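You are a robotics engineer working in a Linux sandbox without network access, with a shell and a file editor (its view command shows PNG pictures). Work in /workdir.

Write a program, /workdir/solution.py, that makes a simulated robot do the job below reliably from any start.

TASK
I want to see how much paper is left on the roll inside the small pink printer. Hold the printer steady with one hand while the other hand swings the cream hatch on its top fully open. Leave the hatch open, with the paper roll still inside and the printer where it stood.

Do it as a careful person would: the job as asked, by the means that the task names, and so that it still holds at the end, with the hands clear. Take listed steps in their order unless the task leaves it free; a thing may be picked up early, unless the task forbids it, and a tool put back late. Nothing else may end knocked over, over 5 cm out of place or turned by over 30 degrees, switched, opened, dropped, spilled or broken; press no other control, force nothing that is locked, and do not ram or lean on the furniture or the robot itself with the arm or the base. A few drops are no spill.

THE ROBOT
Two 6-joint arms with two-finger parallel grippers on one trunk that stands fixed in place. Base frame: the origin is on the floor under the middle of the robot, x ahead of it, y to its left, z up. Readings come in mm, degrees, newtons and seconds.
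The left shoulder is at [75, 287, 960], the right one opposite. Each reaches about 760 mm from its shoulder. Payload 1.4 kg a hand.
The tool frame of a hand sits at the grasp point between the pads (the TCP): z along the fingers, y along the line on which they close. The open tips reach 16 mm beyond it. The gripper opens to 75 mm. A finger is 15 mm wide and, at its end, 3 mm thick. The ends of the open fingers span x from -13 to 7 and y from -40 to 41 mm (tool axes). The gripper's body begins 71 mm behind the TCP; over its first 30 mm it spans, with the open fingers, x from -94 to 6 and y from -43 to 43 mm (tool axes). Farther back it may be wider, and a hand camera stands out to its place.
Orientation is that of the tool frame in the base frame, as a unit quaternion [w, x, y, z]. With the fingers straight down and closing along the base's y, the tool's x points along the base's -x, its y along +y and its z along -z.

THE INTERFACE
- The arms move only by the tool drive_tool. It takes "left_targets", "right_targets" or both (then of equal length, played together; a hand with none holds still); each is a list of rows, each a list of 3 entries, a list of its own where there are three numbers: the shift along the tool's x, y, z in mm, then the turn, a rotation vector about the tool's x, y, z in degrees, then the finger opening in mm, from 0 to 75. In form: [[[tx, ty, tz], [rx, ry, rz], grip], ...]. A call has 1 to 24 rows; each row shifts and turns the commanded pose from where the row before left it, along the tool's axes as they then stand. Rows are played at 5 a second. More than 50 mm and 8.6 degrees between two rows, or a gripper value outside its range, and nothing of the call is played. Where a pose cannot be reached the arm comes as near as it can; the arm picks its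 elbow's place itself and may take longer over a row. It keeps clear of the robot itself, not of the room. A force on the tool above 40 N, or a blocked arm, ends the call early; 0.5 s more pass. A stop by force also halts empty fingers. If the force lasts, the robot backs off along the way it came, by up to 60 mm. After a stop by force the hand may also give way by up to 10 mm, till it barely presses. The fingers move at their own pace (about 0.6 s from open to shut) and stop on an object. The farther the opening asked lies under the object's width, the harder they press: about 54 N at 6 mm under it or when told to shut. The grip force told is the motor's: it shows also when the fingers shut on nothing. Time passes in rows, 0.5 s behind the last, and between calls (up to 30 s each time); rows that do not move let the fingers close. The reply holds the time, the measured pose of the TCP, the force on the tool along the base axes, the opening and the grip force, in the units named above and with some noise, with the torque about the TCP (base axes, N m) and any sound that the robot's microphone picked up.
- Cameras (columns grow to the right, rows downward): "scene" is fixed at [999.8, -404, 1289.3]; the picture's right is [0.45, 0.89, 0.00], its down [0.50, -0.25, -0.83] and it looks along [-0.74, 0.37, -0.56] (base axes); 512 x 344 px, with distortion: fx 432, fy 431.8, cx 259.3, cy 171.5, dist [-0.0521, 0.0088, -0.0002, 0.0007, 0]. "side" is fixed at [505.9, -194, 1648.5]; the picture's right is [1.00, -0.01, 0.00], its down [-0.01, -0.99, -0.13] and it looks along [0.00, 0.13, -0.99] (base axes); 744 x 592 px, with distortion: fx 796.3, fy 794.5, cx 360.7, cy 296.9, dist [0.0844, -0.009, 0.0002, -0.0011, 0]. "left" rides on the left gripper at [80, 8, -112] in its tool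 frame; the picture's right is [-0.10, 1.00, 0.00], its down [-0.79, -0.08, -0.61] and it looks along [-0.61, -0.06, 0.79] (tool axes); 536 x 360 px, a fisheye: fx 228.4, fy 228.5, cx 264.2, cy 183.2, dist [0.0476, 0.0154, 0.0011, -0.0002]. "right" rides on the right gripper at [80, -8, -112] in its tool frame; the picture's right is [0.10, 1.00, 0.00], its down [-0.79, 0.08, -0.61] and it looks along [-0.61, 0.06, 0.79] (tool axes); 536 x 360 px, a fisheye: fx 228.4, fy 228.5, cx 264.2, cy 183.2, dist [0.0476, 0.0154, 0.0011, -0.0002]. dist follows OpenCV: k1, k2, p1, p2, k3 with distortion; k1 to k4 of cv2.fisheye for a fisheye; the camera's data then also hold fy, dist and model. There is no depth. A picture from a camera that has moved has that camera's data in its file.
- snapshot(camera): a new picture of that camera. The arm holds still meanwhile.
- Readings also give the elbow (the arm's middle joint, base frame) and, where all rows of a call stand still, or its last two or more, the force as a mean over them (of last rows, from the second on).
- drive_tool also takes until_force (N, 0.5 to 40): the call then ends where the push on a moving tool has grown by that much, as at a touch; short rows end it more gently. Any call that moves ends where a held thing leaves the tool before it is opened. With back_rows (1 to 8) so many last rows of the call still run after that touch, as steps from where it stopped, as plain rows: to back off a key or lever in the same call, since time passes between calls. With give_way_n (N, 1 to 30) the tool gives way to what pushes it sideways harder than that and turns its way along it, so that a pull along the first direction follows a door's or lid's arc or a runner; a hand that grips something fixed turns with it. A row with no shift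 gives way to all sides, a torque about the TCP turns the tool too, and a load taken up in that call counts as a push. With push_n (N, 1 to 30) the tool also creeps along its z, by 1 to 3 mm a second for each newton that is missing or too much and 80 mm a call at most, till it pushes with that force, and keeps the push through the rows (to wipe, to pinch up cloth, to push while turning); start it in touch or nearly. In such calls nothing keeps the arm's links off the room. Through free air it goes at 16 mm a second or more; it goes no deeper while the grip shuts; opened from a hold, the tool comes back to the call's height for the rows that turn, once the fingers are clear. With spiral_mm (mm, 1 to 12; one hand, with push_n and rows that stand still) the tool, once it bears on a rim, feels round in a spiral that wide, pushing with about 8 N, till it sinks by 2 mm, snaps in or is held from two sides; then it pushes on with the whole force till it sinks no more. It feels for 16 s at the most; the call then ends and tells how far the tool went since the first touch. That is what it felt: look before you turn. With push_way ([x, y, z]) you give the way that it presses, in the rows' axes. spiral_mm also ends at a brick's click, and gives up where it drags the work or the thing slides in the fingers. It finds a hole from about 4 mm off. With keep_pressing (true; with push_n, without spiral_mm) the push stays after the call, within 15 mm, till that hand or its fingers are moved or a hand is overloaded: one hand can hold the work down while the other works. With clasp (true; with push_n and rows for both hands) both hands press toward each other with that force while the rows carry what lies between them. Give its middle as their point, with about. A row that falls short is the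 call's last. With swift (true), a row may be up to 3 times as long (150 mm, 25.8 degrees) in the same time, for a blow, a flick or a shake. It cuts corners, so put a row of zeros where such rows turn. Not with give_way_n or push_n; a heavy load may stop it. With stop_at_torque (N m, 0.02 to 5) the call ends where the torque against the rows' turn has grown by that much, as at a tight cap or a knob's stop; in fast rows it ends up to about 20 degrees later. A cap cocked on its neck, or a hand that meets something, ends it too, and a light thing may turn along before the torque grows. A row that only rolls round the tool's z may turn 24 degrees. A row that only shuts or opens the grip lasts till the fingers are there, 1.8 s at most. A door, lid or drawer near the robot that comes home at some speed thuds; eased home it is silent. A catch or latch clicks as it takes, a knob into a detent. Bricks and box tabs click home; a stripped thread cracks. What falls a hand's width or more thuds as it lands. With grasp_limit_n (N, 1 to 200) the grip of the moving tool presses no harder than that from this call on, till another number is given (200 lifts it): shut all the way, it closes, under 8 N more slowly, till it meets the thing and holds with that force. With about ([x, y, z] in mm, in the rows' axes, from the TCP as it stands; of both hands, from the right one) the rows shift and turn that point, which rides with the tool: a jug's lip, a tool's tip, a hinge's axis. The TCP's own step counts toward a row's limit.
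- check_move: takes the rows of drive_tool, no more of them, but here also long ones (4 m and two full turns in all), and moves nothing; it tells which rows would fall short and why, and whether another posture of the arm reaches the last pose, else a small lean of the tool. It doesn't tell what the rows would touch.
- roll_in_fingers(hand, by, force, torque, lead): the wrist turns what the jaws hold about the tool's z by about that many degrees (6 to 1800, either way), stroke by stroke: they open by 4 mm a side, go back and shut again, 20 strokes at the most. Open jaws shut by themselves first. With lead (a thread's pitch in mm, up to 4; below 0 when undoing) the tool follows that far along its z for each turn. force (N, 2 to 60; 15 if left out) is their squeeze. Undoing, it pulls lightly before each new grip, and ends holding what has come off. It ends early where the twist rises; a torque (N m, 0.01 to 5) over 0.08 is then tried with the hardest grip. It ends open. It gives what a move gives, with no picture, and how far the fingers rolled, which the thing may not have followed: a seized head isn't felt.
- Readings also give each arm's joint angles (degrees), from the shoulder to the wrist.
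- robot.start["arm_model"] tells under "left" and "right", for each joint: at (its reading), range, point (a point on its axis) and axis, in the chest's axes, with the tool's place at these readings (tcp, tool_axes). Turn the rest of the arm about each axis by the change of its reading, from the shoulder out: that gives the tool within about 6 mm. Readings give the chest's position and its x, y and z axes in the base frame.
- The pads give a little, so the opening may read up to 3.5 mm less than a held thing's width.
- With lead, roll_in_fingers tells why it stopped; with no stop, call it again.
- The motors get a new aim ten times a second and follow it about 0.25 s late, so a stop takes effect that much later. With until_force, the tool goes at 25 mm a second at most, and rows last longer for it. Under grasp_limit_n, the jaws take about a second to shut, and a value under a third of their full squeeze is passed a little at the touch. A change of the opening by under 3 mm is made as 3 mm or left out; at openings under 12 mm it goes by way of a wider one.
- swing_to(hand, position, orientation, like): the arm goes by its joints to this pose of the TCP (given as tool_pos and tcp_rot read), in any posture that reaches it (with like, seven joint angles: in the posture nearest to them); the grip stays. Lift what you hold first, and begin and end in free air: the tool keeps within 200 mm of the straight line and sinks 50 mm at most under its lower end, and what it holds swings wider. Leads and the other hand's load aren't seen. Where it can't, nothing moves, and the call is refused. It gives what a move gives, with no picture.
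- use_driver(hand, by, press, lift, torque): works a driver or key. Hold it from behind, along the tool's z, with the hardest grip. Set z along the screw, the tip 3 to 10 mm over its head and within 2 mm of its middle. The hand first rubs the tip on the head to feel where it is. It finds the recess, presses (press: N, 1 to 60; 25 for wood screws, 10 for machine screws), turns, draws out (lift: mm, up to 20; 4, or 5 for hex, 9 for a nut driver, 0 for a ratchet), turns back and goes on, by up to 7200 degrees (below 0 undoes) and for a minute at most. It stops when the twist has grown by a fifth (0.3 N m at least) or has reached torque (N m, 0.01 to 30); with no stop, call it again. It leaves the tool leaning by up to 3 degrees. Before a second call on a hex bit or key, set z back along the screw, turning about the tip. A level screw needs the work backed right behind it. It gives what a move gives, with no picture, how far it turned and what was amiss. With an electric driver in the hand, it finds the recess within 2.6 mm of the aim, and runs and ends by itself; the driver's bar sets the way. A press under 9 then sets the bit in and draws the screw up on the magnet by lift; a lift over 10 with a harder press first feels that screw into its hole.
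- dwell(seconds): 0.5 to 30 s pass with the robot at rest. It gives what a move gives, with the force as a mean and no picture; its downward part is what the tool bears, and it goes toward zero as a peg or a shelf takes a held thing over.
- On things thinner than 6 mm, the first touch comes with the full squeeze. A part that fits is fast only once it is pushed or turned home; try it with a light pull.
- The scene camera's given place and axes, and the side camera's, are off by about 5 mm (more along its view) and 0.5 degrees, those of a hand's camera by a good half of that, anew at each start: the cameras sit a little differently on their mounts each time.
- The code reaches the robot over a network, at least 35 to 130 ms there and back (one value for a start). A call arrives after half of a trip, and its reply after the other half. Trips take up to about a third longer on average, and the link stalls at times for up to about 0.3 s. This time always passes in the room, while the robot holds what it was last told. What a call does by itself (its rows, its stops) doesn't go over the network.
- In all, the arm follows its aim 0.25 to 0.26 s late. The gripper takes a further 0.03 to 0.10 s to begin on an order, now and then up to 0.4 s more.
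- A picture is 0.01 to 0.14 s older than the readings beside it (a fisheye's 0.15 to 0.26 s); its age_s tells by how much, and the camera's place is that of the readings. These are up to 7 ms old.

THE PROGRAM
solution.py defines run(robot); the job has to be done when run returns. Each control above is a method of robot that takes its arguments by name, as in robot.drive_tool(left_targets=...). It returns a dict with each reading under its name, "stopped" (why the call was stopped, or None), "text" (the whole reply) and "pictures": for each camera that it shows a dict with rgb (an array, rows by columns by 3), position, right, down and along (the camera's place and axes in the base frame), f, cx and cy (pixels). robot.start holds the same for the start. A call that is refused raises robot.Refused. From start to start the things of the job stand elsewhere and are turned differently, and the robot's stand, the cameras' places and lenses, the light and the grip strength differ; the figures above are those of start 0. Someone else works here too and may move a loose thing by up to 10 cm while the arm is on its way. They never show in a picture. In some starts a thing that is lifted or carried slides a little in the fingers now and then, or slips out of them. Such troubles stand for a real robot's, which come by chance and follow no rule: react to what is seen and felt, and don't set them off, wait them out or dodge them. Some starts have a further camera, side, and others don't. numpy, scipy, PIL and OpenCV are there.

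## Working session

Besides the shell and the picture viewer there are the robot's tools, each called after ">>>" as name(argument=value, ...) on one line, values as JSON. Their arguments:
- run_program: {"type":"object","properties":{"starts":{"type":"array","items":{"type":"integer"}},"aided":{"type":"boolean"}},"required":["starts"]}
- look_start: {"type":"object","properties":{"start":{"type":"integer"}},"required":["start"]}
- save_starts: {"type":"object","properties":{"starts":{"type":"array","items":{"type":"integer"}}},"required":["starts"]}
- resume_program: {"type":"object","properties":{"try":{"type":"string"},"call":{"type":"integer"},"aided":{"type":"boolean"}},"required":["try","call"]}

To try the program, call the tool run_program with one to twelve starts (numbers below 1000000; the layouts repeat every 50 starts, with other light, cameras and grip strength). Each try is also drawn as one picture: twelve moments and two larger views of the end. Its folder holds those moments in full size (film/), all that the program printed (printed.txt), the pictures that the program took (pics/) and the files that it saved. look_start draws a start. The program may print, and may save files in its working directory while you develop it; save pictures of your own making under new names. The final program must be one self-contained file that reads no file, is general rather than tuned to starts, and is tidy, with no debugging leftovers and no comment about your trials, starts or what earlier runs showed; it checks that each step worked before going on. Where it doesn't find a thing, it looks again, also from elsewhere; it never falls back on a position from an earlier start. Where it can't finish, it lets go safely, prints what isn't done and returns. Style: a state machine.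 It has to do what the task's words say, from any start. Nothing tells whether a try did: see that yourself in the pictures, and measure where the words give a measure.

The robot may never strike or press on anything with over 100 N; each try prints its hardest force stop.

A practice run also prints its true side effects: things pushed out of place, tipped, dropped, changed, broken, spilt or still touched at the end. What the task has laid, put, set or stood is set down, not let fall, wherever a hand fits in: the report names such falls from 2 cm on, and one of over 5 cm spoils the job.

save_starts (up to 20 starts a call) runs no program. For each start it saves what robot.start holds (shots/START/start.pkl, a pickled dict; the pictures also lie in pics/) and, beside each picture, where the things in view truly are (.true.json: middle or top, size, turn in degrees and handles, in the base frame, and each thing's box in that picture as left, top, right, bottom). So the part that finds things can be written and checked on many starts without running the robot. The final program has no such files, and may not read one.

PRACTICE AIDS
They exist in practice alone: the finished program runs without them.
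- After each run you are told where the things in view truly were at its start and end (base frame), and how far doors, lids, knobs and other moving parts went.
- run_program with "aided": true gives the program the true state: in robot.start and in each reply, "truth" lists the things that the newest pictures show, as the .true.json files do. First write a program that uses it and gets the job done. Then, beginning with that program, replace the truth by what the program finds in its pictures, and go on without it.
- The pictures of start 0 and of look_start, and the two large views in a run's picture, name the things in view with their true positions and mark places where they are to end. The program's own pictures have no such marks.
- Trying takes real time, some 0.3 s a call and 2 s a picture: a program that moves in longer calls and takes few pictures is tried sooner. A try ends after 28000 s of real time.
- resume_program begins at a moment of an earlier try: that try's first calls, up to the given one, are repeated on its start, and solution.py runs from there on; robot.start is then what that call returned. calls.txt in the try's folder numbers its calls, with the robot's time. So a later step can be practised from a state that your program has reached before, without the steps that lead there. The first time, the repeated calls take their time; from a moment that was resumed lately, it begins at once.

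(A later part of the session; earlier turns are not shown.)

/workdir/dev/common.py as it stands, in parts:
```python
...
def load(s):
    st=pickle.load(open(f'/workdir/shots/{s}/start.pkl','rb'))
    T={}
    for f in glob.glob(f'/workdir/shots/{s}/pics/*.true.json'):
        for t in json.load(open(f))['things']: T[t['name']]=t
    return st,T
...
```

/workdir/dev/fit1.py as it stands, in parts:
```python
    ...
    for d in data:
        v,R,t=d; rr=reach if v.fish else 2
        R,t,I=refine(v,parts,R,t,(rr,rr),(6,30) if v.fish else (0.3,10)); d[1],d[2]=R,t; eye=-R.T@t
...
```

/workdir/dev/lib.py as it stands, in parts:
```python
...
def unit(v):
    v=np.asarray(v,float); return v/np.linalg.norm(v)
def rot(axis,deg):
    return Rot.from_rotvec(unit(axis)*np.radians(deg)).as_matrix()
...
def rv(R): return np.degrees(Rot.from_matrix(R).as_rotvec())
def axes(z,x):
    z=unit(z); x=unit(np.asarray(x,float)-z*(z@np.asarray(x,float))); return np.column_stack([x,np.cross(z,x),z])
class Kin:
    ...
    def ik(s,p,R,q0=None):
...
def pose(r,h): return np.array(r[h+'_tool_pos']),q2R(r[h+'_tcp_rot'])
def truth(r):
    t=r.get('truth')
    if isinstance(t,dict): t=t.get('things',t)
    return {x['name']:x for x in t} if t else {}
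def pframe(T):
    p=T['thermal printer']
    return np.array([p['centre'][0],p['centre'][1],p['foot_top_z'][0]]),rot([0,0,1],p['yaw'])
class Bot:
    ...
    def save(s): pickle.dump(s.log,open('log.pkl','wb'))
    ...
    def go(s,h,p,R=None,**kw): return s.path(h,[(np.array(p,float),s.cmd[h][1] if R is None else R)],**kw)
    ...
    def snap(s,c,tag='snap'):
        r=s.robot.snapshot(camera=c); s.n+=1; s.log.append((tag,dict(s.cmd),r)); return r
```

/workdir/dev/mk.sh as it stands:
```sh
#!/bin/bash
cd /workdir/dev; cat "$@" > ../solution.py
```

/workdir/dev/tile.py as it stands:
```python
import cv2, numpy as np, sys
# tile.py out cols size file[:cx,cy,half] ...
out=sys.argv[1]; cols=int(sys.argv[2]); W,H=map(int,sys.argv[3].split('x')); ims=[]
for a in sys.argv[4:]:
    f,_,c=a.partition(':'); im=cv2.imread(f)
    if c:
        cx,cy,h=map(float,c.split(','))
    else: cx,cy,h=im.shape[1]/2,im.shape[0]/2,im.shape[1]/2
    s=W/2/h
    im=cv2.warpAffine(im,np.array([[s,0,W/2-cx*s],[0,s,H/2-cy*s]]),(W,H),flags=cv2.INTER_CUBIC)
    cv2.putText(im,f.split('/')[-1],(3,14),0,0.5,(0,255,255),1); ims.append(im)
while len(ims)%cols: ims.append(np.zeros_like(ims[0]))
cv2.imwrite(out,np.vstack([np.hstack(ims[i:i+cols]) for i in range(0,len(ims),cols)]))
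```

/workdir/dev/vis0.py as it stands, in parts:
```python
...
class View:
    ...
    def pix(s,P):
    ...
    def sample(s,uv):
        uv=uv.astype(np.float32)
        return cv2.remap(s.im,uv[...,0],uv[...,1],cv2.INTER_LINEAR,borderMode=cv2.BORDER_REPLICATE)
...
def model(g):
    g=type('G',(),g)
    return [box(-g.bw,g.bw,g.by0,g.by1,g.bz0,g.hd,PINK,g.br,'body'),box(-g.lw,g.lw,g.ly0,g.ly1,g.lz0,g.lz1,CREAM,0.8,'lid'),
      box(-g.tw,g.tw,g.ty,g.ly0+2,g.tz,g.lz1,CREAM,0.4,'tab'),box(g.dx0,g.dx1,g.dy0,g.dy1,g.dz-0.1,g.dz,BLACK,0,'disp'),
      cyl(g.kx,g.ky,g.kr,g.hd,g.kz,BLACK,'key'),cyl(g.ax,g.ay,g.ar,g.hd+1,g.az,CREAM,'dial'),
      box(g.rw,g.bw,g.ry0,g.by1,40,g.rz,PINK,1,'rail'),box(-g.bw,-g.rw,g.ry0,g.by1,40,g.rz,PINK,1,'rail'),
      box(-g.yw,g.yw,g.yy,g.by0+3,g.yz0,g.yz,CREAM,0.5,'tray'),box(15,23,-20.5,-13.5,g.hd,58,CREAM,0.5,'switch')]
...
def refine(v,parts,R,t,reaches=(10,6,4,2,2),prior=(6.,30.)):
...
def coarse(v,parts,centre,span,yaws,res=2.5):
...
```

View /workdir/dev/t.png

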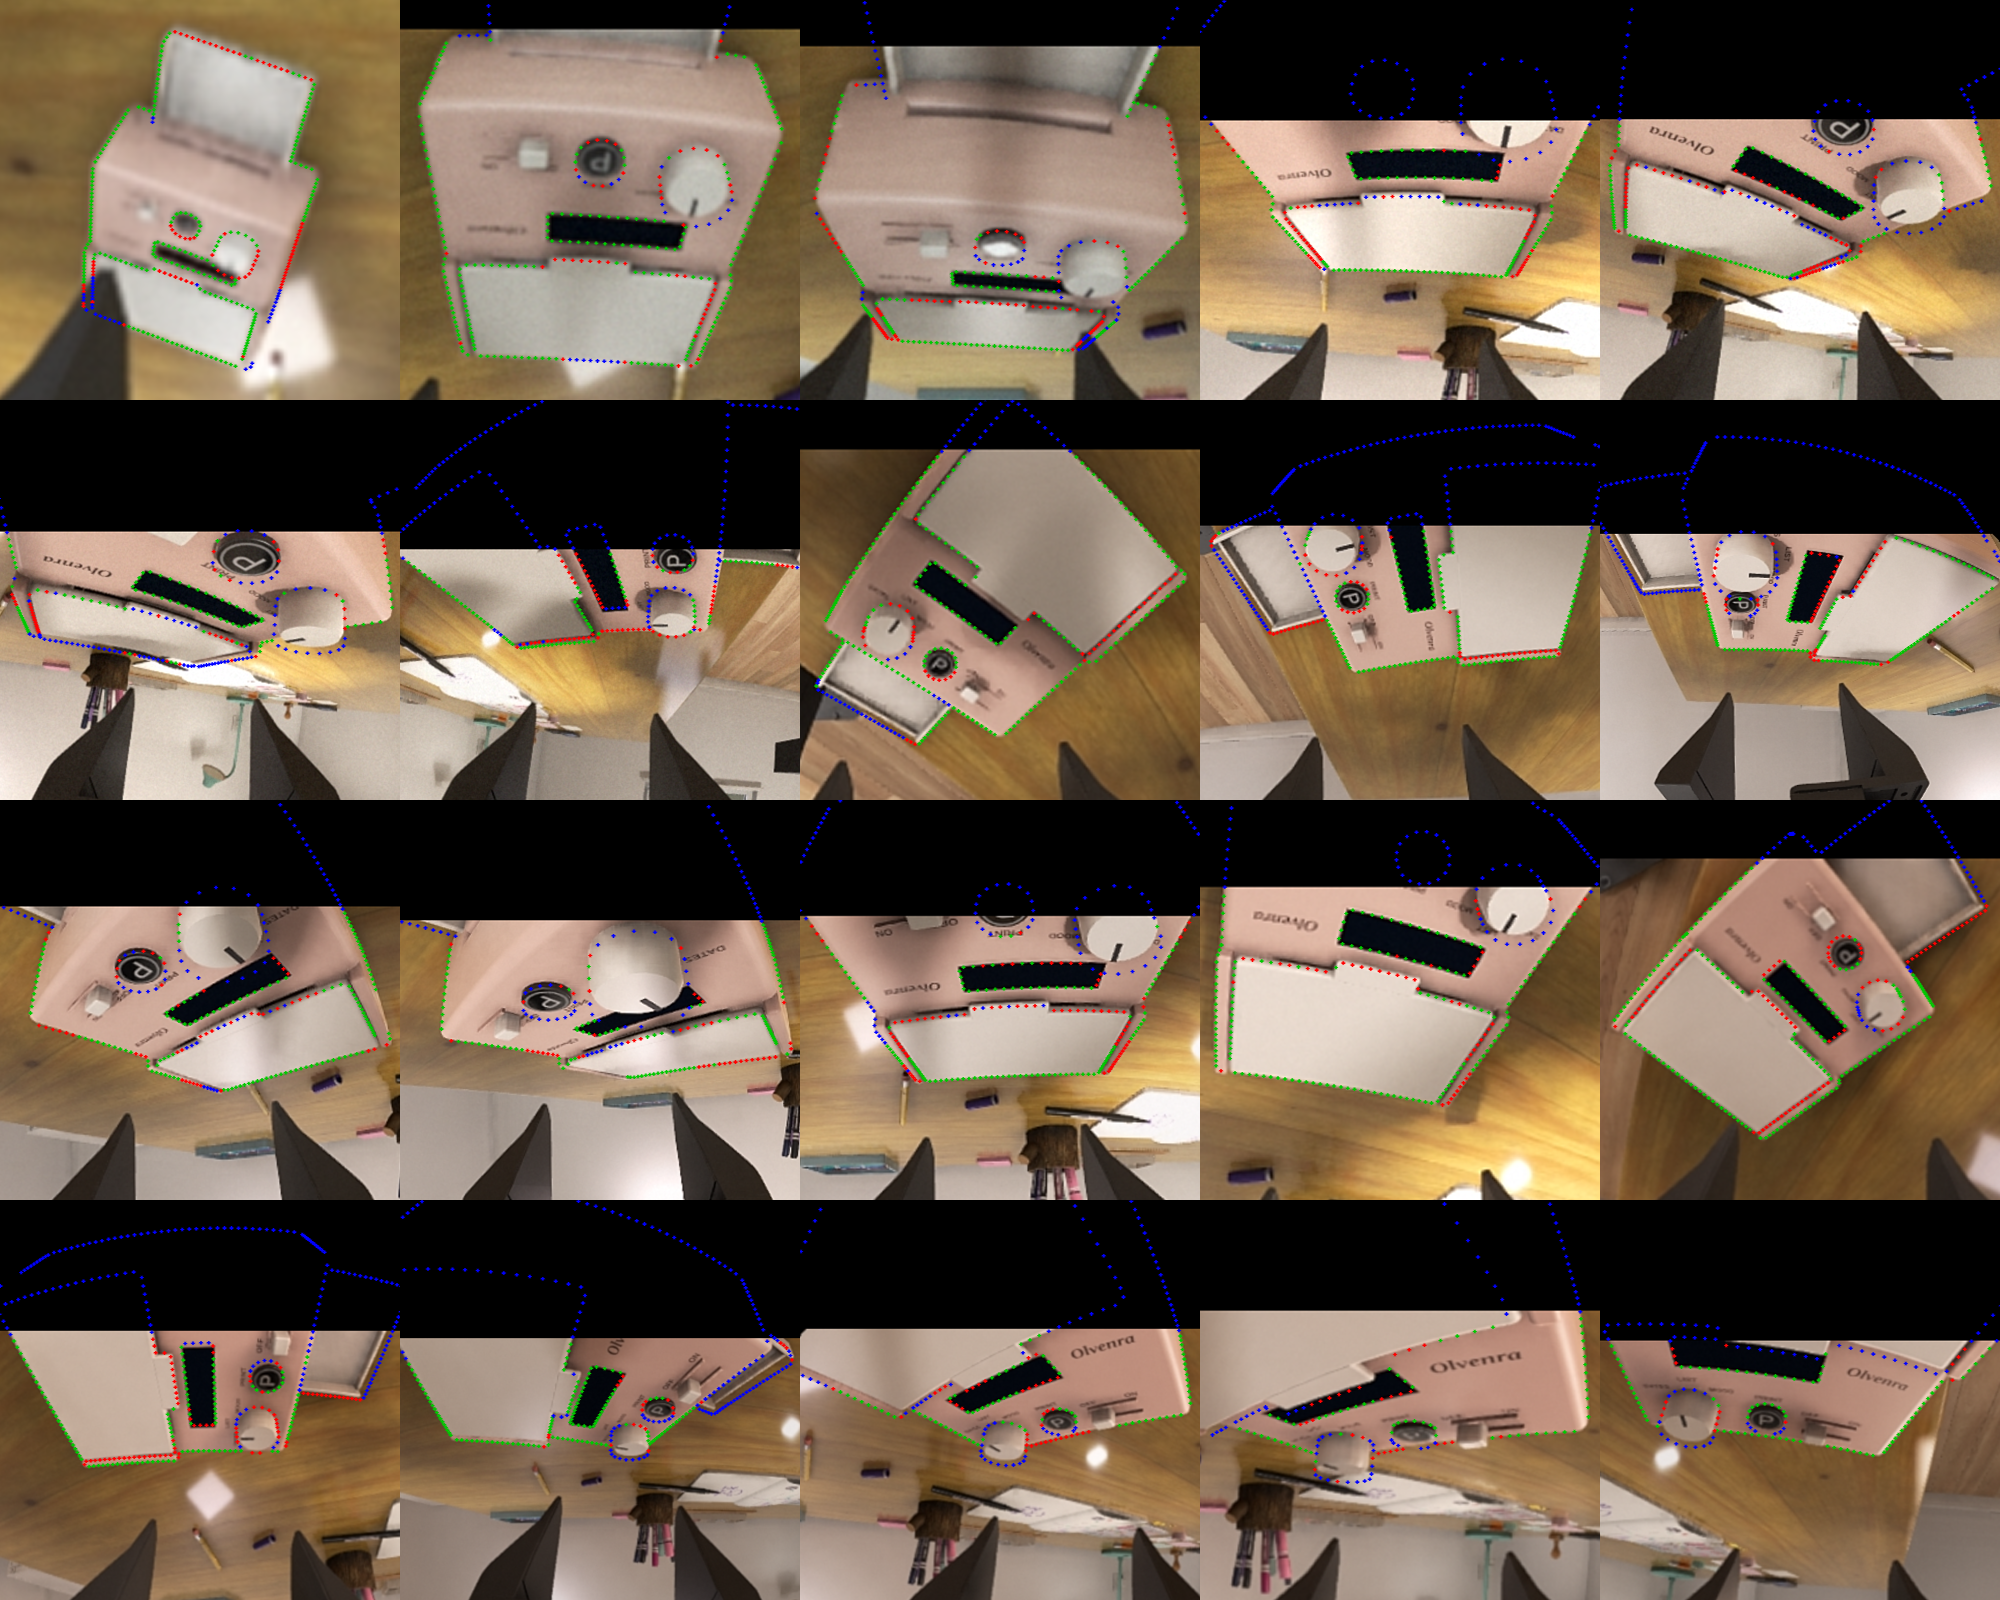

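```bash
cd /workdir/dev; sed -i 's/v,R,t=d; rr/v,R,t=d[:3]; rr/' fit1.py; time python3 fit1.py
```

```text
0 0.5901503117830501 0.7480883973554907
1 0.7902326944012935 0.8645479835324797
2 0.8491620339995839 0.8902205014362005
3 0.8585940790877961 0.8913435977386781
4 0.8614836942862342 0.8901489680809177
5 0.8627311674691529 0.8903044471763073
6 0.8647128472400855 0.8892879191140415
7 0.8648212679052937 0.8898646466160436
8 0.8652316097936736 0.8898961044441912
{'bw': 52.0, 'by0': -32.0, 'by1': 86.2, 'bz0': 1.6, 'hd': 52.2, 'br': 3.1, 'lw': 45.5, 'ly0': 30.4, 'ly1': 85.1, 'lz0': 53.7, 'lz1': 57.0, 'tw': 14.1, 'ty': 24.2, 'tz': 55.9, 'dx0': -30.8, 'dx1': 14.8, 'dy0': 7.9, 'dy1': 20.4, 'dz': 52.7, 'kx': 0.0, 'ky': -15.0, 'kr': 6.7, 'kz': 54.1, 'ax': -28.0, 'ay': -13.0, 'ar': 9.3, 'az': 62.9, 'rw': 45.6, 'ry0': 29.5, 'rz': 57.2, 'yw': 36.4, 'yy': -85.8, 'yz': 11.7, 'yz0': 2.0}
real	0m24.851s
user	0m24.453s
sys	0m0.240s
```

```bash
cd /workdir/dev; cat > fcal.py <<'E'
from common import *
exec(open('lib.py').read()); exec(open('vis0.py').read())
s=5; ys=np.arange(-85,85,1/s); zs=np.arange(30,-60,-1/s); Y,Z=np.meshgrid(ys,zs)
out=[]
for h in ('left','right'):
    ims=[]
    for i in range(35):
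        st,T=load(i); v=View(st['pictures'][h]); p,R=pose(st,h)
        if i<4: print(h,R.T@(v.pos-p),(R.T@v.R)[:,2],v.f,v.c,v.dist,st[h+'_opening'])
        uv=v.pix((np.stack([0*Y+6,Y,Z],-1)@R.T+p-v.pos)@v.R); ims.append(v.sample(uv))
    for a in (np.median(ims,0),ims[1]):
        a=(255*(a/255)**0.6).astype(np.uint8)[...,::-1].copy()
        for y in range(-80,90,10):
            for z in range(-50,30,10): cv2.circle(a,((y+85)*s,(30-z)*s),1 if y and z else 2,(255,255,0),-1)
        out.append(a)
cv2.imwrite('t.png',np.vstack([np.hstack(out[:2]),np.hstack(out[2:])]))
E
python3 fcal.py
```

```text
left [  79.24    8.08 -111.64] [-0.61 -0.06  0.79] [228.4 228.5] [264.2 183.2] [ 0.05  0.02  0.   -0.  ] 74.9
left [  79.92    7.14 -111.75] [-0.61 -0.06  0.79] [228.4 228.5] [264.2 183.2] [ 0.05  0.02  0.   -0.  ] 75.1
left [  79.73    8.34 -111.64] [-0.61 -0.06  0.79] [228.4 228.5] [264.2 183.2] [ 0.05  0.02  0.   -0.  ] 75.2
left [  80.43    7.58 -111.77] [-0.61 -0.06  0.79] [228.4 228.5] [264.2 183.2] [ 0.05  0.02  0.   -0.  ] 75.0
right [  79.75   -9.   -112.3 ] [-0.61  0.06  0.79] [228.4 228.5] [264.2 183.2] [ 0.05  0.02  0.   -0.  ] 74.9
right [  81.06   -7.86 -112.53] [-0.61  0.06  0.79] [228.4 228.5] [264.2 183.2] [ 0.05  0.02  0.   -0.  ] 75.1
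right [  80.14   -8.52 -111.92] [-0.61  0.06  0.79] [228.4 228.5] [264.2 183.2] [ 0.05  0.02  0.   -0.  ] 75.2
right [  79.69   -7.13 -112.09] [-0.61  0.06  0.79] [228.4 228.5] [264.2 183.2] [ 0.05  0.02  0.   -0.  ] 75.0
```

View /workdir/dev/t.png

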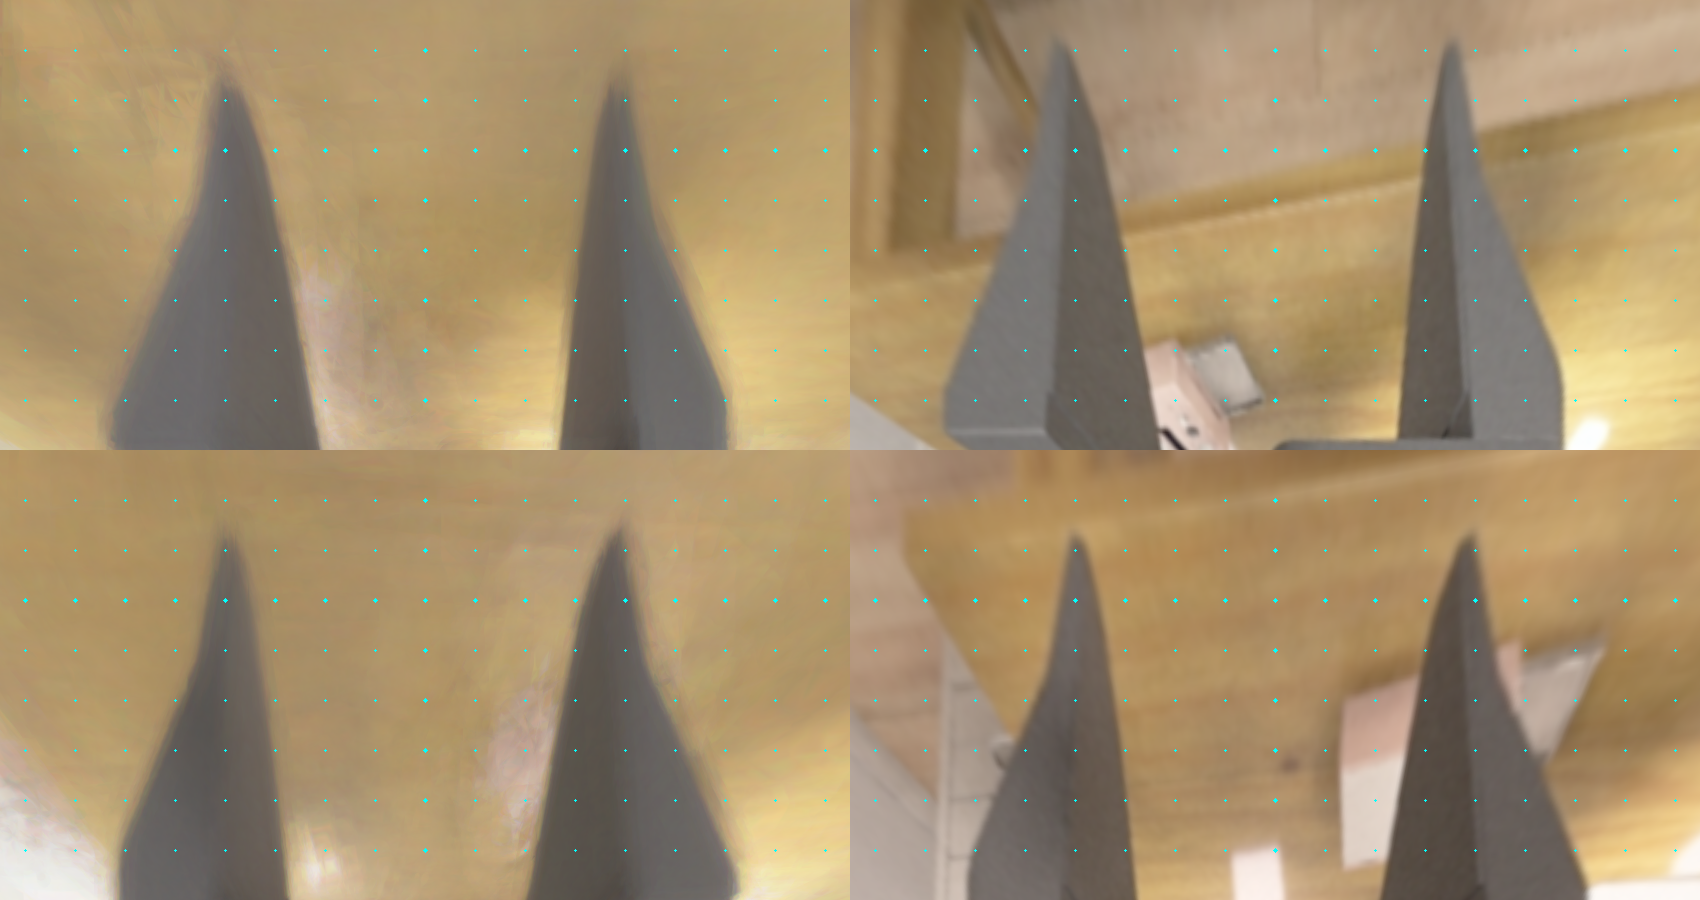

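```bash
cd /workdir/dev; cat >> vis0.py <<'E'
G1={'bw': 52.0, 'by0': -32.0, 'by1': 86.2, 'bz0': 1.6, 'hd': 52.2, 'br': 3.1, 'lw': 45.5, 'ly0': 30.4, 'ly1': 85.1, 'lz0': 53.7, 'lz1': 57.0, 'tw': 14.1, 'ty': 24.2, 'tz': 55.6, 'dx0': -30.8, 'dx1': 14.8, 'dy0': 7.9, 'dy1': 20.4, 'dz': 52.7, 'kx': 0.0, 'ky': -15.0, 'kr': 6.7, 'kz': 54.1, 'ax': -28.0, 'ay': -13.0, 'ar': 9.3, 'az': 62.9, 'rw': 47, 'ry0': 29.5, 'rz': 57.2, 'yw': 36.4, 'yy': -85.8, 'yz': 11.7, 'yz0': 2.0}
OZ=np.array([14.5,10,0,-10,-16,-30,-44.]); OW=np.array([2.6,3.8,6,8,10.5,16.5,22.5])
IX=np.array([4,0,-5,-10,-20,-35,-50.]); IZ=np.array([16,16,15.7,12,2,-13,-28.]); IW=np.array([0.5,0.5,0.5,0.5,1,2,3.])
def finger_pts(gap,W=None):
    ow,iw,tipy=(OW,IW,1.4) if W is None else (W[:7],W[7:14],1.4)
    P=[];T=[];O=[]
    for sg in (-1,1):
        for line,out in ((np.c_[0*OZ+6,sg*(gap/2+ow),OZ],sg),(np.c_[IX,sg*(gap/2+iw),IZ],-sg)):
            for a,b in zip(line,line[1:]):
                for u in (1/6,.5,5/6): P.append(a+u*(b-a)); T.append(unit(b-a)); O.append([0,out,0])
        for k in range(2): P.append([6,sg*(gap/2+tipy),15.3 if W is None else W[14]]); T.append([0,1,0]); O.append([0,0,1])
    return np.array(P),np.array(T),np.array(O,float)
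def finger_fit(v,R,t,gap,W=None,reaches=(10,7,4,3,2,2)):
    P,T,O=finger_pts(gap,W); R0,c0=R,-R.T@t; bias=0
    for reach in reaches:
        uv=v.pix(P@R.T+t); tg=v.pix((P+.1*T)@R.T+t)-uv; tg/=np.linalg.norm(tg,axis=1)[:,None]
        n=np.c_[tg[:,1],-tg[:,0]]; n*=np.sign(((v.pix((P+.1*O)@R.T+t)-uv)*n).sum(1))[:,None]
        k=np.arange(-reach-2,reach+2.01,.5); f=np.sqrt(v.sample(uv[:,None]+k[None,:,None]*n[:,None])[...,:2].mean(2))
        d=f[:,4:]-f[:,:-4]; kk=k[2:-2]; j=(d/(f[:,:-4]+1))[:,1:-1].argmax(1)+1; i=np.arange(len(j))
        j=np.clip(j+(d[i,j+1]>d[i,j]),1,len(kk)-2)
        a,b,cc=d[i,j-1],d[i,j],d[i,j+1]; q=uv+n*(kk[j]+0.5*np.clip(0.5*(a-cc)/np.minimum(a-2*b+cc,-1e-6),-1,1))[:,None]; ok=b>0.5
        for it in range(5):
            X=P@R.T+t; uv=v.pix(X); r=((q-uv)*n).sum(1)-bias
            g=np.stack([((v.pix(X+e*0.05)-uv)*n).sum(1)/0.05 for e in np.eye(3)],1)
            J=np.c_[np.cross(X,g)*np.pi/180,-g@R,np.ones(len(X))]; sg=max(0.4,reach*0.5*0.7**it); w=ok/(1+(r/sg)**2)**2/0.4**2
            Wp=np.diag([0.25**-2]*3+[2.**-2]*3+[0.3**-2]); c=-R.T@t; e=np.r_[rv(R0@R.T),c0-c,-bias]
            x=np.linalg.solve(J.T@(J*w[:,None])+Wp,J.T@(w*r)+Wp@e)
            R=Rot.from_rotvec(np.radians(x[:3])).as_matrix()@R; t=-R@(c+x[3:6]); bias+=x[6]
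    return R,t,dict(P=P,ok=ok,r=r,n=n,bias=bias,J=J,Wp=Wp,e=e)
E
cat > fcal2.py <<'E'
from common import *
exec(open('lib.py').read()); exec(open('vis0.py').read())
D=[]
for i in range(35):
    st,T=load(i)
    for h in ('left','right'):
        v=View(st['pictures'][h]); p,R=pose(st,h); D.append((v,v.R.T@R,v.R.T@(p-v.pos),75.))
W=np.r_[OW,IW,15.3]
for it in range(6):
    H=np.eye(15)*0.1; gv=np.zeros(15); res=[]; ims=[]
    for v,R0,t0,gap in D:
        R,t,I=finger_fit(v,R0,t0,gap,W); uv=v.pix(I['P']@R.T+t); r=I['r']; w=I['ok']/(1+(r/(1.5 if it<2 else .6))**2)**2/0.16
        Jg=np.stack([((v.pix(finger_pts(gap,W+0.02*e)[0]@R.T+t)-uv)*I['n']).sum(1)/0.02 for e in np.eye(15)],1); J=I['J']
        Ai=np.linalg.inv(J.T@(J*w[:,None])+I['Wp']); B=Jg.T@(J*w[:,None])
        H+=Jg.T@(Jg*w[:,None])-B@Ai@B.T; gv+=Jg.T@(w*r)-B@Ai@(J.T@(w*r)+I['Wp']@I['e'])
        res.append(np.r_[I['e'],(I['ok']&(abs(r)<.5)).mean(),np.median(abs(r))]); ims.append(r)
    W=W+np.linalg.solve(H,gv)
res=np.array(res); print(W.round(2).tolist())
for k in (0,1): print(res[k::2].mean(0),res[k::2].std(0)); print(np.median(np.array(ims)[k::2],0))
print(np.sort(res[:,7])[:10])
E
python3 fcal2.py
```

```text
[3.37, 4.18, 5.93, 7.7, 10.11, 15.96, 21.77, 0.16, 0.06, 0.17, 0.52, 0.79, 2.11, 3.35, 16.67]
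[ 0.03  0.09 -0.02 -0.49 -0.3  -0.11  0.04  0.98  0.1 ] [0.12 0.11 0.17 2.79 1.39 3.13 0.09 0.03 0.02]
[ 0.1   0.03  0.01  0.06 -0.   -0.01 -0.02 -0.06 -0.05 -0.03 -0.08 -0.1  -0.05 -0.05 -0.04 -0.07 -0.03  0.01  0.09  0.1   0.03  0.07  0.09  0.05 -0.01 -0.01
 -0.05 -0.09 -0.03 -0.1  -0.17 -0.1  -0.12 -0.15 -0.24 -0.13 -0.07 -0.07 -0.05 -0.04 -0.08 -0.04  0.02  0.02  0.02  0.03  0.06  0.07  0.03  0.04  0.07  0.04
  0.01 -0.01 -0.    0.01  0.03 -0.04 -0.05 -0.02 -0.   -0.03 -0.04 -0.01  0.    0.05  0.09  0.08  0.02  0.03  0.05  0.13  0.08  0.1   0.01  0.01]
[ 0.05  0.01  0.07 -0.76 -0.39 -0.56  0.03  0.97  0.09] [0.1  0.1  0.17 2.36 1.81 2.73 0.08 0.03 0.02]
[ 0.08  0.08  0.06  0.04  0.05  0.05  0.03 -0.02 -0.    0.01 -0.01  0.02  0.01 -0.    0.   -0.01 -0.    0.01 -0.2  -0.13 -0.05 -0.02  0.02 -0.04 -0.02 -0.04
  0.03  0.09  0.06  0.12  0.08  0.12  0.15  0.09  0.03  0.1   0.12  0.12 -0.13 -0.11 -0.13 -0.05 -0.08 -0.08 -0.14 -0.03  0.01  0.02 -0.05 -0.    0.02  0.05
 -0.    0.04 -0.01 -0.01  0.05 -0.   -0.05  0.    0.1   0.06  0.01 -0.01 -0.03 -0.07 -0.1  -0.11 -0.19 -0.16 -0.13 -0.03 -0.07 -0.05 -0.07 -0.07]
[0.87 0.89 0.91 0.92 0.92 0.93 0.93 0.93 0.93 0.93]
```

```bash
cd /workdir/dev; cat > lib2.py <<'E'
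WF=np.array([3.37, 4.18, 5.93, 7.7, 10.11, 15.96, 21.77, 0.16, 0.06, 0.17, 0.52, 0.79, 2.11, 3.35, 16.67])
PARTS=model(G1)
class Bot2(Bot):
    def __init__(s,robot):
        Bot.__init__(s,robot); s.mount={}; s.fr={}; s.K={h:Kin(robot.start,h) for h in s.cmd}
        s.o,s.P=pframe(truth(robot.start))
        for h in s.cmd:
            v=View(robot.start['pictures'][h]); p,R=pose(s.r,h)
            s.mount[h]=finger_fit(v,v.R.T@R,v.R.T@(p-v.pos),75.,WF)[:2]; s.fr[h]=(s.o,s.P)
    def locate(s,h,first=False,update=True):
        r=s.snap(h); v=View(r['pictures'][h]); p,R=pose(s.r,h); Rm,tm=s.mount[h]
        v.R=R@Rm.T; v.pos=p-v.R@tm; o,P=s.fr[h]
        if first:
            m,o,yaw=coarse(v,PARTS,o+P@[0,27,52],40,np.degrees(np.arctan2(P[1,0],P[0,0]))+np.arange(-6,7,3)); P=rot([0,0,1],yaw)
        Rc,tc,I=refine(v,PARTS,v.R.T@P,v.R.T@(o-v.pos),(14,10,8,6,4,3,2) if first else (8,6,4,3,2))
        new=(v.pos+v.R@tc,v.R@Rc); T=truth(r)
        print(f"   locate {h} good={(I['ok']&(abs(I['r'])<1)).sum()/I['vis'].sum():.2f} shift={P.T@(new[0]+new[1]@[0,25,53]-o-P@[0,25,53])} rot={rv(P.T@new[1])} tip={new[1].T@(p+R@[0,0,16.5]-new[0])} y={new[1].T@R[:,1]}",
          T.get('thermal printer lid',{}).get('now'),[T.get('thermal printer',{}).get(k) for k in ('centre','yaw','tilt')])
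        if update: s.fr[h]=new
    def rel(s,h,tip):
        o,P=s.fr[h]; p,R=pose(s.r,h); return P.T@(p+R@tip-o),P.T@R
    def world(s,h,x,Q,tip):
        o,P=s.fr[h]; return o+P@(np.array(x,float)-Q@tip),P@Q
    def servo(s,h,x,Q,tip,n=3,**kw):
        p,R=s.world(h,x,Q,tip)
        for i in range(n):
            pm,Rm=pose(s.r,h); c,C=s.cmd[h]
            if np.linalg.norm(p-pm)<0.8 and np.linalg.norm(rv(R@Rm.T))<0.7: break
            s.go(h,c+p-pm,R@Rm.T@C,tag='servo',**kw)
        print('   rel',s.rel(h,tip)[0])
    def nudge(s,h,d,tip,**kw):
        s.go(h,s.cmd[h][0]+s.fr[h][1]@d,**kw); print('   rel',s.rel(h,tip)[0])
E
cat > e3.py <<'E'
def run(robot):
    b=Bot2(robot); h='left'; tip=np.array([6,0,16.5])
    b.go('right',[300,-330,1000])
    t=np.radians(30); Q=axes([0,np.sin(t),-np.cos(t)],[0,-1,0])
    print(b.K[h].ik(*b.world(h,[0,20,52],Q,tip)))
    b.go(h,*b.world(h,[0,15,110],Q,tip),grip=40,hold=2); b.locate(h,True)
    b.go(h,*b.world(h,[0,18,70],Q,tip),hold=2); b.locate(h)
    b.servo(h,[0,19,62],Q,tip); b.locate(h)
    for i in range(8):
        b.nudge(h,[0,0,-3],tip,hold=2); b.locate(h,update=False)
    for i in range(3):
        b.nudge(h,[0,2,0],tip,hold=2); b.locate(h,update=False)
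    b.nudge(h,[0,0,0],tip,grip=0,hold=3); b.locate(h,update=False)
    for i in range(14):
        b.nudge(h,[0,0,5],tip,hold=2); b.locate(h,update=False)
    b.nudge(h,[0,0,0],tip,grip=45,hold=3); b.locate(h,update=False)
    b.nudge(h,[0,-30,30],tip,hold=3); b.locate(h,update=False)
    b.save()
E
./mk.sh lib.py vis0.py lib2.py e3.py
```

```text
(no output)
```

>>> run_program(starts=[24], aided=true)

```text
start 24: the program ran to its end; ended at 45 s after 65 calls; force stops 0; side effects: none; picture: runs/005_start24/film.png
truly, at the start (base frame, mm): thermal printer middle [484.0, 30.0, 778.0], turned -81.0 degrees; thermal printer lid middle [541.0, 39.0, 805.0], turned to -0.0 degrees (shut 0.0, open 105.0); thermal printer design dial middle [467.0, 56.0, 807.0], turned to -0.0 degrees (shut -45.0, open 45.0); thermal printer power switch middle [471.0, 9.0, 805.0], slid to 0.0 (shut 0.0, open 10.0); print key middle [470.0, 28.0, 802.0], slid to -0.0 (shut 0.0, open 2.0)
truly, at the end (base frame, mm): thermal printer middle [464.0, 38.0, 778.0], turned -81.0 degrees; thermal printer lid middle [521.0, 46.0, 805.0], turned to -0.0 degrees (shut 0.0, open 105.0); thermal printer power switch middle [450.0, 16.0, 805.0], slid to 0.4 (shut 0.0, open 10.0); print key middle [450.0, 36.0, 802.0], slid to -0.0 (shut 0.0, open 2.0); thermal printer design dial middle [447.0, 64.0, 807.0], turned to 0.0 degrees (shut -45.0, open 45.0); paper roll middle [523.0, 51.0, 779.0], turned -81.0 degrees; purple pen cap middle [751.0, 38.0, 755.0], turned 32.0 degrees; pencil middle [760.0, -50.0, 754.0], turned -12.0 degrees; purple-ink brush pen middle [778.0, 192.0, 761.0], turned -1.0 degrees; magenta gel pen cap middle [858.0, 153.0, 885.0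], turned 67.0 degrees; black fineliner cap middle [869.0, 129.0, 879.0], turned 64.0 degrees; magenta gel pen middle [868.0, 154.0, 827.0], turned 67.0 degrees; black fineliner middle [876.0, 136.0, 824.0], turned 64.0 degrees; blue fineliner cap middle [893.0, 118.0, 879.0], turned 82.0 degrees; pink highlighter cap middle [875.0, 185.0, 866.0], turned 77.0 degrees; october page middle [805.0, 279.0, 757.0], turned to -0.0 degrees (shut 0.0, open 178.0)
truly, parts that move: thermal printer lid turns from 0 (shut) to 105 (open) degrees: -0 at the start, -0 to 0.1 on the way, -0 at the end; thermal printer design dial turns from -45 (shut) to 45 (open) degrees: -0 at the start, -0 to -0 on the way, 0 at the end; thermal printer power switch slides from 0 (shut) to 10 (open) mm: 0 at the start, 0 to 0.4 on the way, 0.4 at the end; print key slides from 0 (shut) to 2 (open) mm: -0 at the start, -0 to -0 on the way, -0 at the end; october page turns from 0 (shut) to 178 (open) degrees: -0 at the start, -0 to -0 on the way, -0 at the end
 [-8.54 12.6  59.74]
   locate left good=0.41 shift=[-4.37 -0.86 -0.59] rot=[-1.56  2.74  1.01] tip=[-4.62 18.6  62.68] y=[-1.    0.02 -0.  ] 0.1 [[471.0, 37.0, 785.0], -81.0, 4]
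#52  t=36.9 left p=[495.3  38.  830.7] err=[-11.35   6.65 -19.16] rerr=[ 1.74  3.   -0.19] F=[-4.0, 2.9, -5.2] open=27.1 g=55.0 stop=None lid=0.1
   rel [-8.61 12.89 63.34]
   locate left good=0.41 shift=[-4.49 -0.6   2.99] rot=[-1.66  2.82  1.06] tip=[-4.58 18.62 62.67] y=[-1.    0.02 -0.  ] 0.1 [[471.0, 37.0, 788.0], -81.0, 4]
#54  t=38.2 left p=[495.   38.4 833.2] err=[-11.63   7.13 -21.66] rerr=[ 1.94  3.27 -0.13] F=[-4.0, 2.7, -5.5] open=27.1 g=54.8 stop=None lid=0.1
   rel [-9.15 12.58 65.83]
   locate left good=0.42 shift=[-5.   -0.79  5.3 ] rot=[-1.91  3.1   1.1 ] tip=[-4.67 18.47 62.78] y=[-1.    0.02 -0.  ] 0.1 [[470.0, 37.0, 791.0], -81.0, 4]
#56  t=39.5 left p=[495.5  37.5 836.9] err=[-11.11   6.32 -22.96] rerr=[ 1.94  3.27 -0.13] F=[-3.3, 2.1, -5.9] open=27.1 g=55.0 stop=None lid=0.1
   rel [-8.26 12.99 69.54]
   locate left good=0.21 shift=[-2.46  0.03  3.69] rot=[-1.85 -0.25  0.93] tip=[-5.7  17.92 68.35] y=[-1.    0.02  0.05] 0.1 [[471.0, 37.0, 795.0], -81.0, 5]
#58  t=40.8 left p=[495.8  37.2 840.6] err=[-10.78   6.1  -24.26] rerr=[ 1.86  3.37 -0.27] F=[-0.5, 1.4, -5.7] open=27.1 g=54.8 stop=None lid=0.1
   rel [-7.96 13.25 73.24]
   locate left good=0.17 shift=[-0.07 -1.22  0.79] rot=[ 1.87  0.49 -0.84] tip=[-7.85 20.44 75.22] y=[-1.   -0.01  0.04] 0.1 [[471.0, 37.0, 798.0], -81.0, 5]
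#60  t=42.0 left p=[495.6  37.4 844.1] err=[-10.96   6.39 -25.76] rerr=[ 2.07  3.61 -0.2 ] F=[-2.5, 1.8, -5.7] open=27.1 g=54.8 stop=None lid=0.1
   rel [-8.31 13.03 76.73]
   locate left good=0.16 shift=[-0.45 -1.18  3.94] rot=[ 1.39  0.51 -1.02] tip=[-7.81 19.99 75.51] y=[-1.   -0.01  0.04] 0.1 [[471.0, 37.0, 802.0], -81.0, 5]
#62  t=43.7 left p=[499.1  34.8 853.2] err=[ -7.46   3.79 -16.66] rerr=[ 1.32  2.51 -0.32] F=[-1.0, 0.3, -3.0] open=45.1 g=0.0 stop=None lid=-0.0
   rel [-5.22 16.58 85.88]
   locate left good=0.09 shift=[-1.85 -3.5   3.21] rot=[-0.14  1.05  1.9 ] tip=[-3.82 25.44 85.37] y=[-1.    0.04  0.02] -0.0 [[464.0, 38.0, 778.0], -81.0, 0]
#64  t=45.4 left p=[479.   26.1 895.2] err=[ 2.38 -1.04 -4.47] rerr=[-0.05  0.21 -0.52] F=[4.3, -2.9, 1.0] open=45.1 g=0.1 stop=None lid=-0.0
   rel [  0.99  -3.45 128.2 ]
   locate left good=0.10 shift=[-2.45  4.45 -2.16] rot=[ 1.36 -0.73  1.98] tip=[  3.59  -0.89 133.91] y=[-1.    0.04  0.02] -0.0 [[464.0, 38.0, 778.0], -81.0, 0]
```

```bash
cd /workdir/runs/005_start24; grep -v '^   rel' printed.txt | sed -e 's/rerr=\[[^]]*\]//' -e 's/ y=\[[^]]*\]//' -e 's/  */ /g' -e 's/stop=None//' | head -48; ls pics/*left.png | tr '\n' ' '; cd pics; f=($(ls *left.png)); python3 /workdir/dev/tile.py /workdir/dev/t.png 3 520x400 ${f[3]}:268,130,130 ${f[11]}:268,130,130 ${f[14]}:268,130,130 ${f[15]}:268,130,130 ${f[20]}:268,130,130 ${f[27]}:268,130,130
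```

```text
#1 t=1.8 right p=[ 297. -330.8 998.5] err=[-3. -0.8 -1.5] F=[-2.5, 2.1, -2.1] open=74.9 g=0.1  lid=-0.0
(array([ 34.7 , 47.81, 75.33, 34.21, 110.22, 39.63]), np.float64(0.010185670045704295))
#2 t=4.4 left p=[495.3 33.9 881.5] err=[-0.5 2.03 4.21] F=[-5.4, 4.0, -0.6] open=40.1 g=0.1  lid=-0.0
 locate left good=0.98 shift=[ 1.1 -0.95 -0.65] rot=[0.28 0.79 0.08] tip=[ -3.95 18.62 117.79] -0.0 [[484.0, 30.0, 778.0], -81.0, 0]
#4 t=5.9 left p=[502.9 30.3 844.7] err=[ 2.67 -0.97 8.11] F=[0.8, -1.1, 1.1] open=40.1 g=0.0  lid=-0.0
 locate left good=0.88 shift=[-0.11 0.44 0.2 ] rot=[0.08 0.2 0.23] tip=[ 1.24 25.5 80.99] -0.0 [[484.0, 30.0, 778.0], -81.0, 0]
#6 servo t=6.8 left p=[500.3 32.1 828.7] err=[ 1.31 -0.39 8.03] F=[-3.1, 3.4, 2.4] open=40.1 g=0.1  lid=-0.0
#7 servo t=7.5 left p=[501.2 32.3 825.7] err=[0.85 0.4 4.95] F=[2.3, -0.9, 1.5] open=40.1 g=0.1  lid=-0.0
#8 servo t=8.3 left p=[501. 32.7 827. ] err=[0.19 1.59 3.17] F=[-2.2, 1.6, 0.1] open=40.1 g=0.1  lid=-0.0
 locate left good=0.80 shift=[ 0.63 -0.38 0.38] rot=[-0.01 -0.05 0.13] tip=[-1.95 23.99 62.79] -0.0 [[484.0, 30.0, 778.0], -81.0, 0]
#10 t=9.6 left p=[501.3 32.2 826.9] err=[0.48 1.04 6.07] F=[-0.7, 0.8, 1.5] open=40.1 g=0.0  lid=-0.0
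 locate left good=0.79 shift=[-0.1 -0.19 -0.2 ] rot=[ 0.02 0.02 -0.03] tip=[-1.32 24.45 62.92] -0.0 [[484.0, 30.0, 778.0], -81.0, 0]
#12 t=10.9 left p=[502. 31.7 825.2] err=[1.17 0.49 7.37] F=[-2.8, 0.9, 1.4] open=40.1 g=0.1  lid=-0.0
 locate left good=0.78 shift=[-0.12 -0.14 -0.28] rot=[-0.07 0.18 -0. ] tip=[-0.73 25.02 61.29] -0.0 [[484.0, 30.0, 778.0], -81.0, 0]
#14 t=12.2 left p=[503. 30.8 823.3] err=[ 2.15 -0.46 8.47] F=[0.1, -0.4, 1.4] open=40.1 g=0.1  lid=-0.0
 locate left good=0.77 shift=[-0.04 -0.09 -0.2 ] rot=[ 0.08 0.21 -0.02] tip=[ 0.3 25.96 59.38] -0.0 [[484.0, 30.0, 778.0], -81.0, 0]
#16 t=13.4 left p=[503.3 31.1 820.7] err=[ 2.44 -0.22 8.87] F=[-0.3, 0.5, 2.0] open=40.1 g=0.0  lid=-0.0
 locate left good=0.76 shift=[-0.55 -0.04 -0.68] rot=[-0.08 0.2 0.12] tip=[ 0.63 26.21 57.26] -0.0 [[484.0, 30.0, 778.0], -81.0, 0]
#18 t=14.7 left p=[503.3 31.1 820.2] err=[ 2.43 -0.27 11.37] F=[2.4, -2.3, 4.1] open=40.1 g=0.2  lid=-0.0
 locate left good=0.74 shift=[-0.54 -0. -0.77] rot=[-0.01 0.17 0.1 ] tip=[ 0.63 26.2 56.86] -0.0 [[484.0, 30.0, 778.0], -81.0, 0]
#20 t=16.0 left p=[503.6 31.1 820.3] err=[ 2.71 -0.32 14.47] F=[2.4, -2.4, 5.9] open=40.1 g=0.1  lid=-0.0
 locate left good=0.76 shift=[-0.53 0.29 -0.62] rot=[0.04 0.27 0.11] tip=[ 0.61 26.24 56.83] -0.0 [[484.0, 30.0, 778.0], -81.0, 0]
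#22 t=17.2 left p=[503.6 31.1 820.2] err=[ 2.7 -0.37 17.37] F=[2.5, -1.6, 6.4] open=40.1 g=0.1  lid=-0.0
 locate left good=0.75 shift=[-0.58 0.38 -0.76] rot=[0.01 0.28 0.18] tip=[ 0.67 26.18 56.88] -0.0 [[484.0, 30.0, 778.0], -81.0, 0]
#24 t=18.5 left p=[503.9 31.5 820. ] err=[ 2.99 -0.02 20.17] F=[2.0, -2.0, 7.1] open=40.1 g=0.0  lid=-0.0
 locate left good=0.76 shift=[-0.93 0.71 -0.94] rot=[-0.02 0.26 0.16] tip=[ 0.66 26.19 56.86] -0.0 [[484.0, 30.0, 778.0], -81.0, 0]
#26 t=19.8 left p=[503.9 32.1 819.7] err=[ 1. 0.36 19.85] F=[-3.5, 2.6, 6.3] open=40.1 g=0.9  lid=-0.0
 locate left good=0.75 shift=[-1.59 0.74 -1.27] rot=[-0.12 0.34 0.32] tip=[ 0.68 26.18 56.87] -0.0 [[484.0, 30.0, 778.0], -81.0, 0]
#28 t=21.1 left p=[504.2 32.5 819.6] err=[-0.69 0.53 19.74] F=[-6.0, 3.0, 6.1] open=40.1 g=0.1  lid=-0.0
 locate left good=0.75 shift=[-1.93 1.07 -1.38] rot=[-0.13 0.34 0.31] tip=[ 0.66 26.2 56.87] -0.0 [[484.0, 30.0, 778.0], -81.0, 0]
#30 t=22.4 left p=[505. 32.3 819.8] err=[-1.88 0.11 19.93] F=[-7.0, 3.2, 5.7] open=39.8 g=0.1  lid=-0.0
 locate left good=0.75 shift=[-2.12 1.39 -1.23] rot=[-0. 0.3 0.24] tip=[ 1.13 26.66 56.92] -0.0 [[484.0, 30.0, 778.0], -81.0, 0]
#32 t=24.1 left p=[506. 32.5 820.2] err=[-0.88 0.31 20.33] F=[-8.0, 4.2, 6.6] open=27.1 g=55.2  lid=-0.0
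 locate left good=0.78 shift=[-1.2 1.6 -0.96] rot=[-0.11 0.22 0.13] tip=[ 0.13 27.46 57.03] -0.0 [[485.0, 30.0, 779.0], -81.0, 0]
#34 t=25.4 left p=[506.1 32.7 820.5] err=[-0.75 0.59 15.63] F=[-6.3, 4.5, 3.9] open=27.1 g=55.0  lid=-0.0
 locate left good=0.79 shift=[-1.42 1.74 -0.69] rot=[-0.13 0.2 0.14] tip=[ 0.15 27.45 57.06] -0.0 [[485.0, 30.0, 779.0], -81.0, 0]
#36 t=26.6 left p=[505.9 32.3 820.7] err=[-0.93 0.28 10.83] F=[-7.3, 6.1, 2.0] open=27.1 g=55.0  lid=0.0
 locate left good=0.79 shift=[-0.99 1.47 -0.44] rot=[0.04 0.18 0.23] tip=[ 0.09 27.49 57.02] 0.0 [[485.0, 30.0, 779.0], -81.0, 0]
#38 t=27.9 left p=[506. 32.1 820.6] err=[-0.81 0.16 5.73] F=[-8.4, 6.7, 0.3] open=27.1 g=55.1  lid=0.0
 locate left good=0.80 shift=[-0.81 1.48 -0.55] rot=[-0.02 0.18 0.25] tip=[ 0.12 27.51 57.01] 0.0 [[485.0, 30.0, 779.0], -81.0, 0]
#40 t=29.2 left p=[504.6 32.4 821.6] err=[-2.19 0.55 1.73] F=[-8.1, 6.3, -1.3] open=27.1 g=55.4  lid=0.1
 locate left good=0.80 shift=[-1.31 0.02 0.4 ] rot=[-0.34 0.29 0.24] tip=[ 0.11 27.52 57.03] 0.1 [[483.0, 30.0, 779.0], -81.0, 0]
#42 t=30.5 left p=[502.4 33.3 822.8] err=[-4.36 1.53 -2.07] F=[-7.5, 6.1, -1.6] open=27.1 g=54.6  lid=0.1
 locate left good=0.81 shift=[-2.55 -2.28 1.56] rot=[-0.92 0.59 0.19] tip=[ 0.1 27.53 56.99] 0.1 [[480.0, 31.0, 780.0], -81.0, 1]
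#44 t=31.8 left p=[500.8 34.8 823.6] err=[-5.94 3.11 -6.27] F=[-6.8, 4.2, -3.1] open=27.1 g=54.9  lid=0.1
 locate left good=0.39 shift=[-0.01 5.06 -3.39] rot=[0.16 1.61 1.08] tip=[-4.61 18.84 62.52] 0.1 [[478.0, 33.0, 781.0], -81.0, 2]
#46 t=33.1 left p=[498.4 36.2 824.9] err=[-8.32 4.6 -9.97] F=[-7.0, 4.8, -3.5] open=27.1 g=55.2  lid=0.1
 locate left good=0.40 shift=[-2.05 2.49 -2.24] rot=[-0.58 1.82 1.02] tip=[-4.37 18.88 62.48] 0.1 [[475.0, 34.0, 783.0], -81.0, 3]
pics/000_left.png pics/003_left.png pics/006_left.png pics/010_left.png pics/012_left.png pics/014_left.png pics/017_left.png pics/019_left.png pics/021_left.png pics/024_left.png pics/026_left.png pics/028_left.png pics/030_left.png pics/033_left.png pics/035_left.png pics/037_left.png pics/039_left.png pics/042_left.png pics/044_left.png pics/046_left.png pics/048_left.png pics/051_left.png pics/053_left.png pics/055_left.png pics/057_left.png pics/060_left.png pics/062_left.png pics/064_left.png pics/066_left.png pics/069_left.png pics/071_left.png pics/073_left.png 
```

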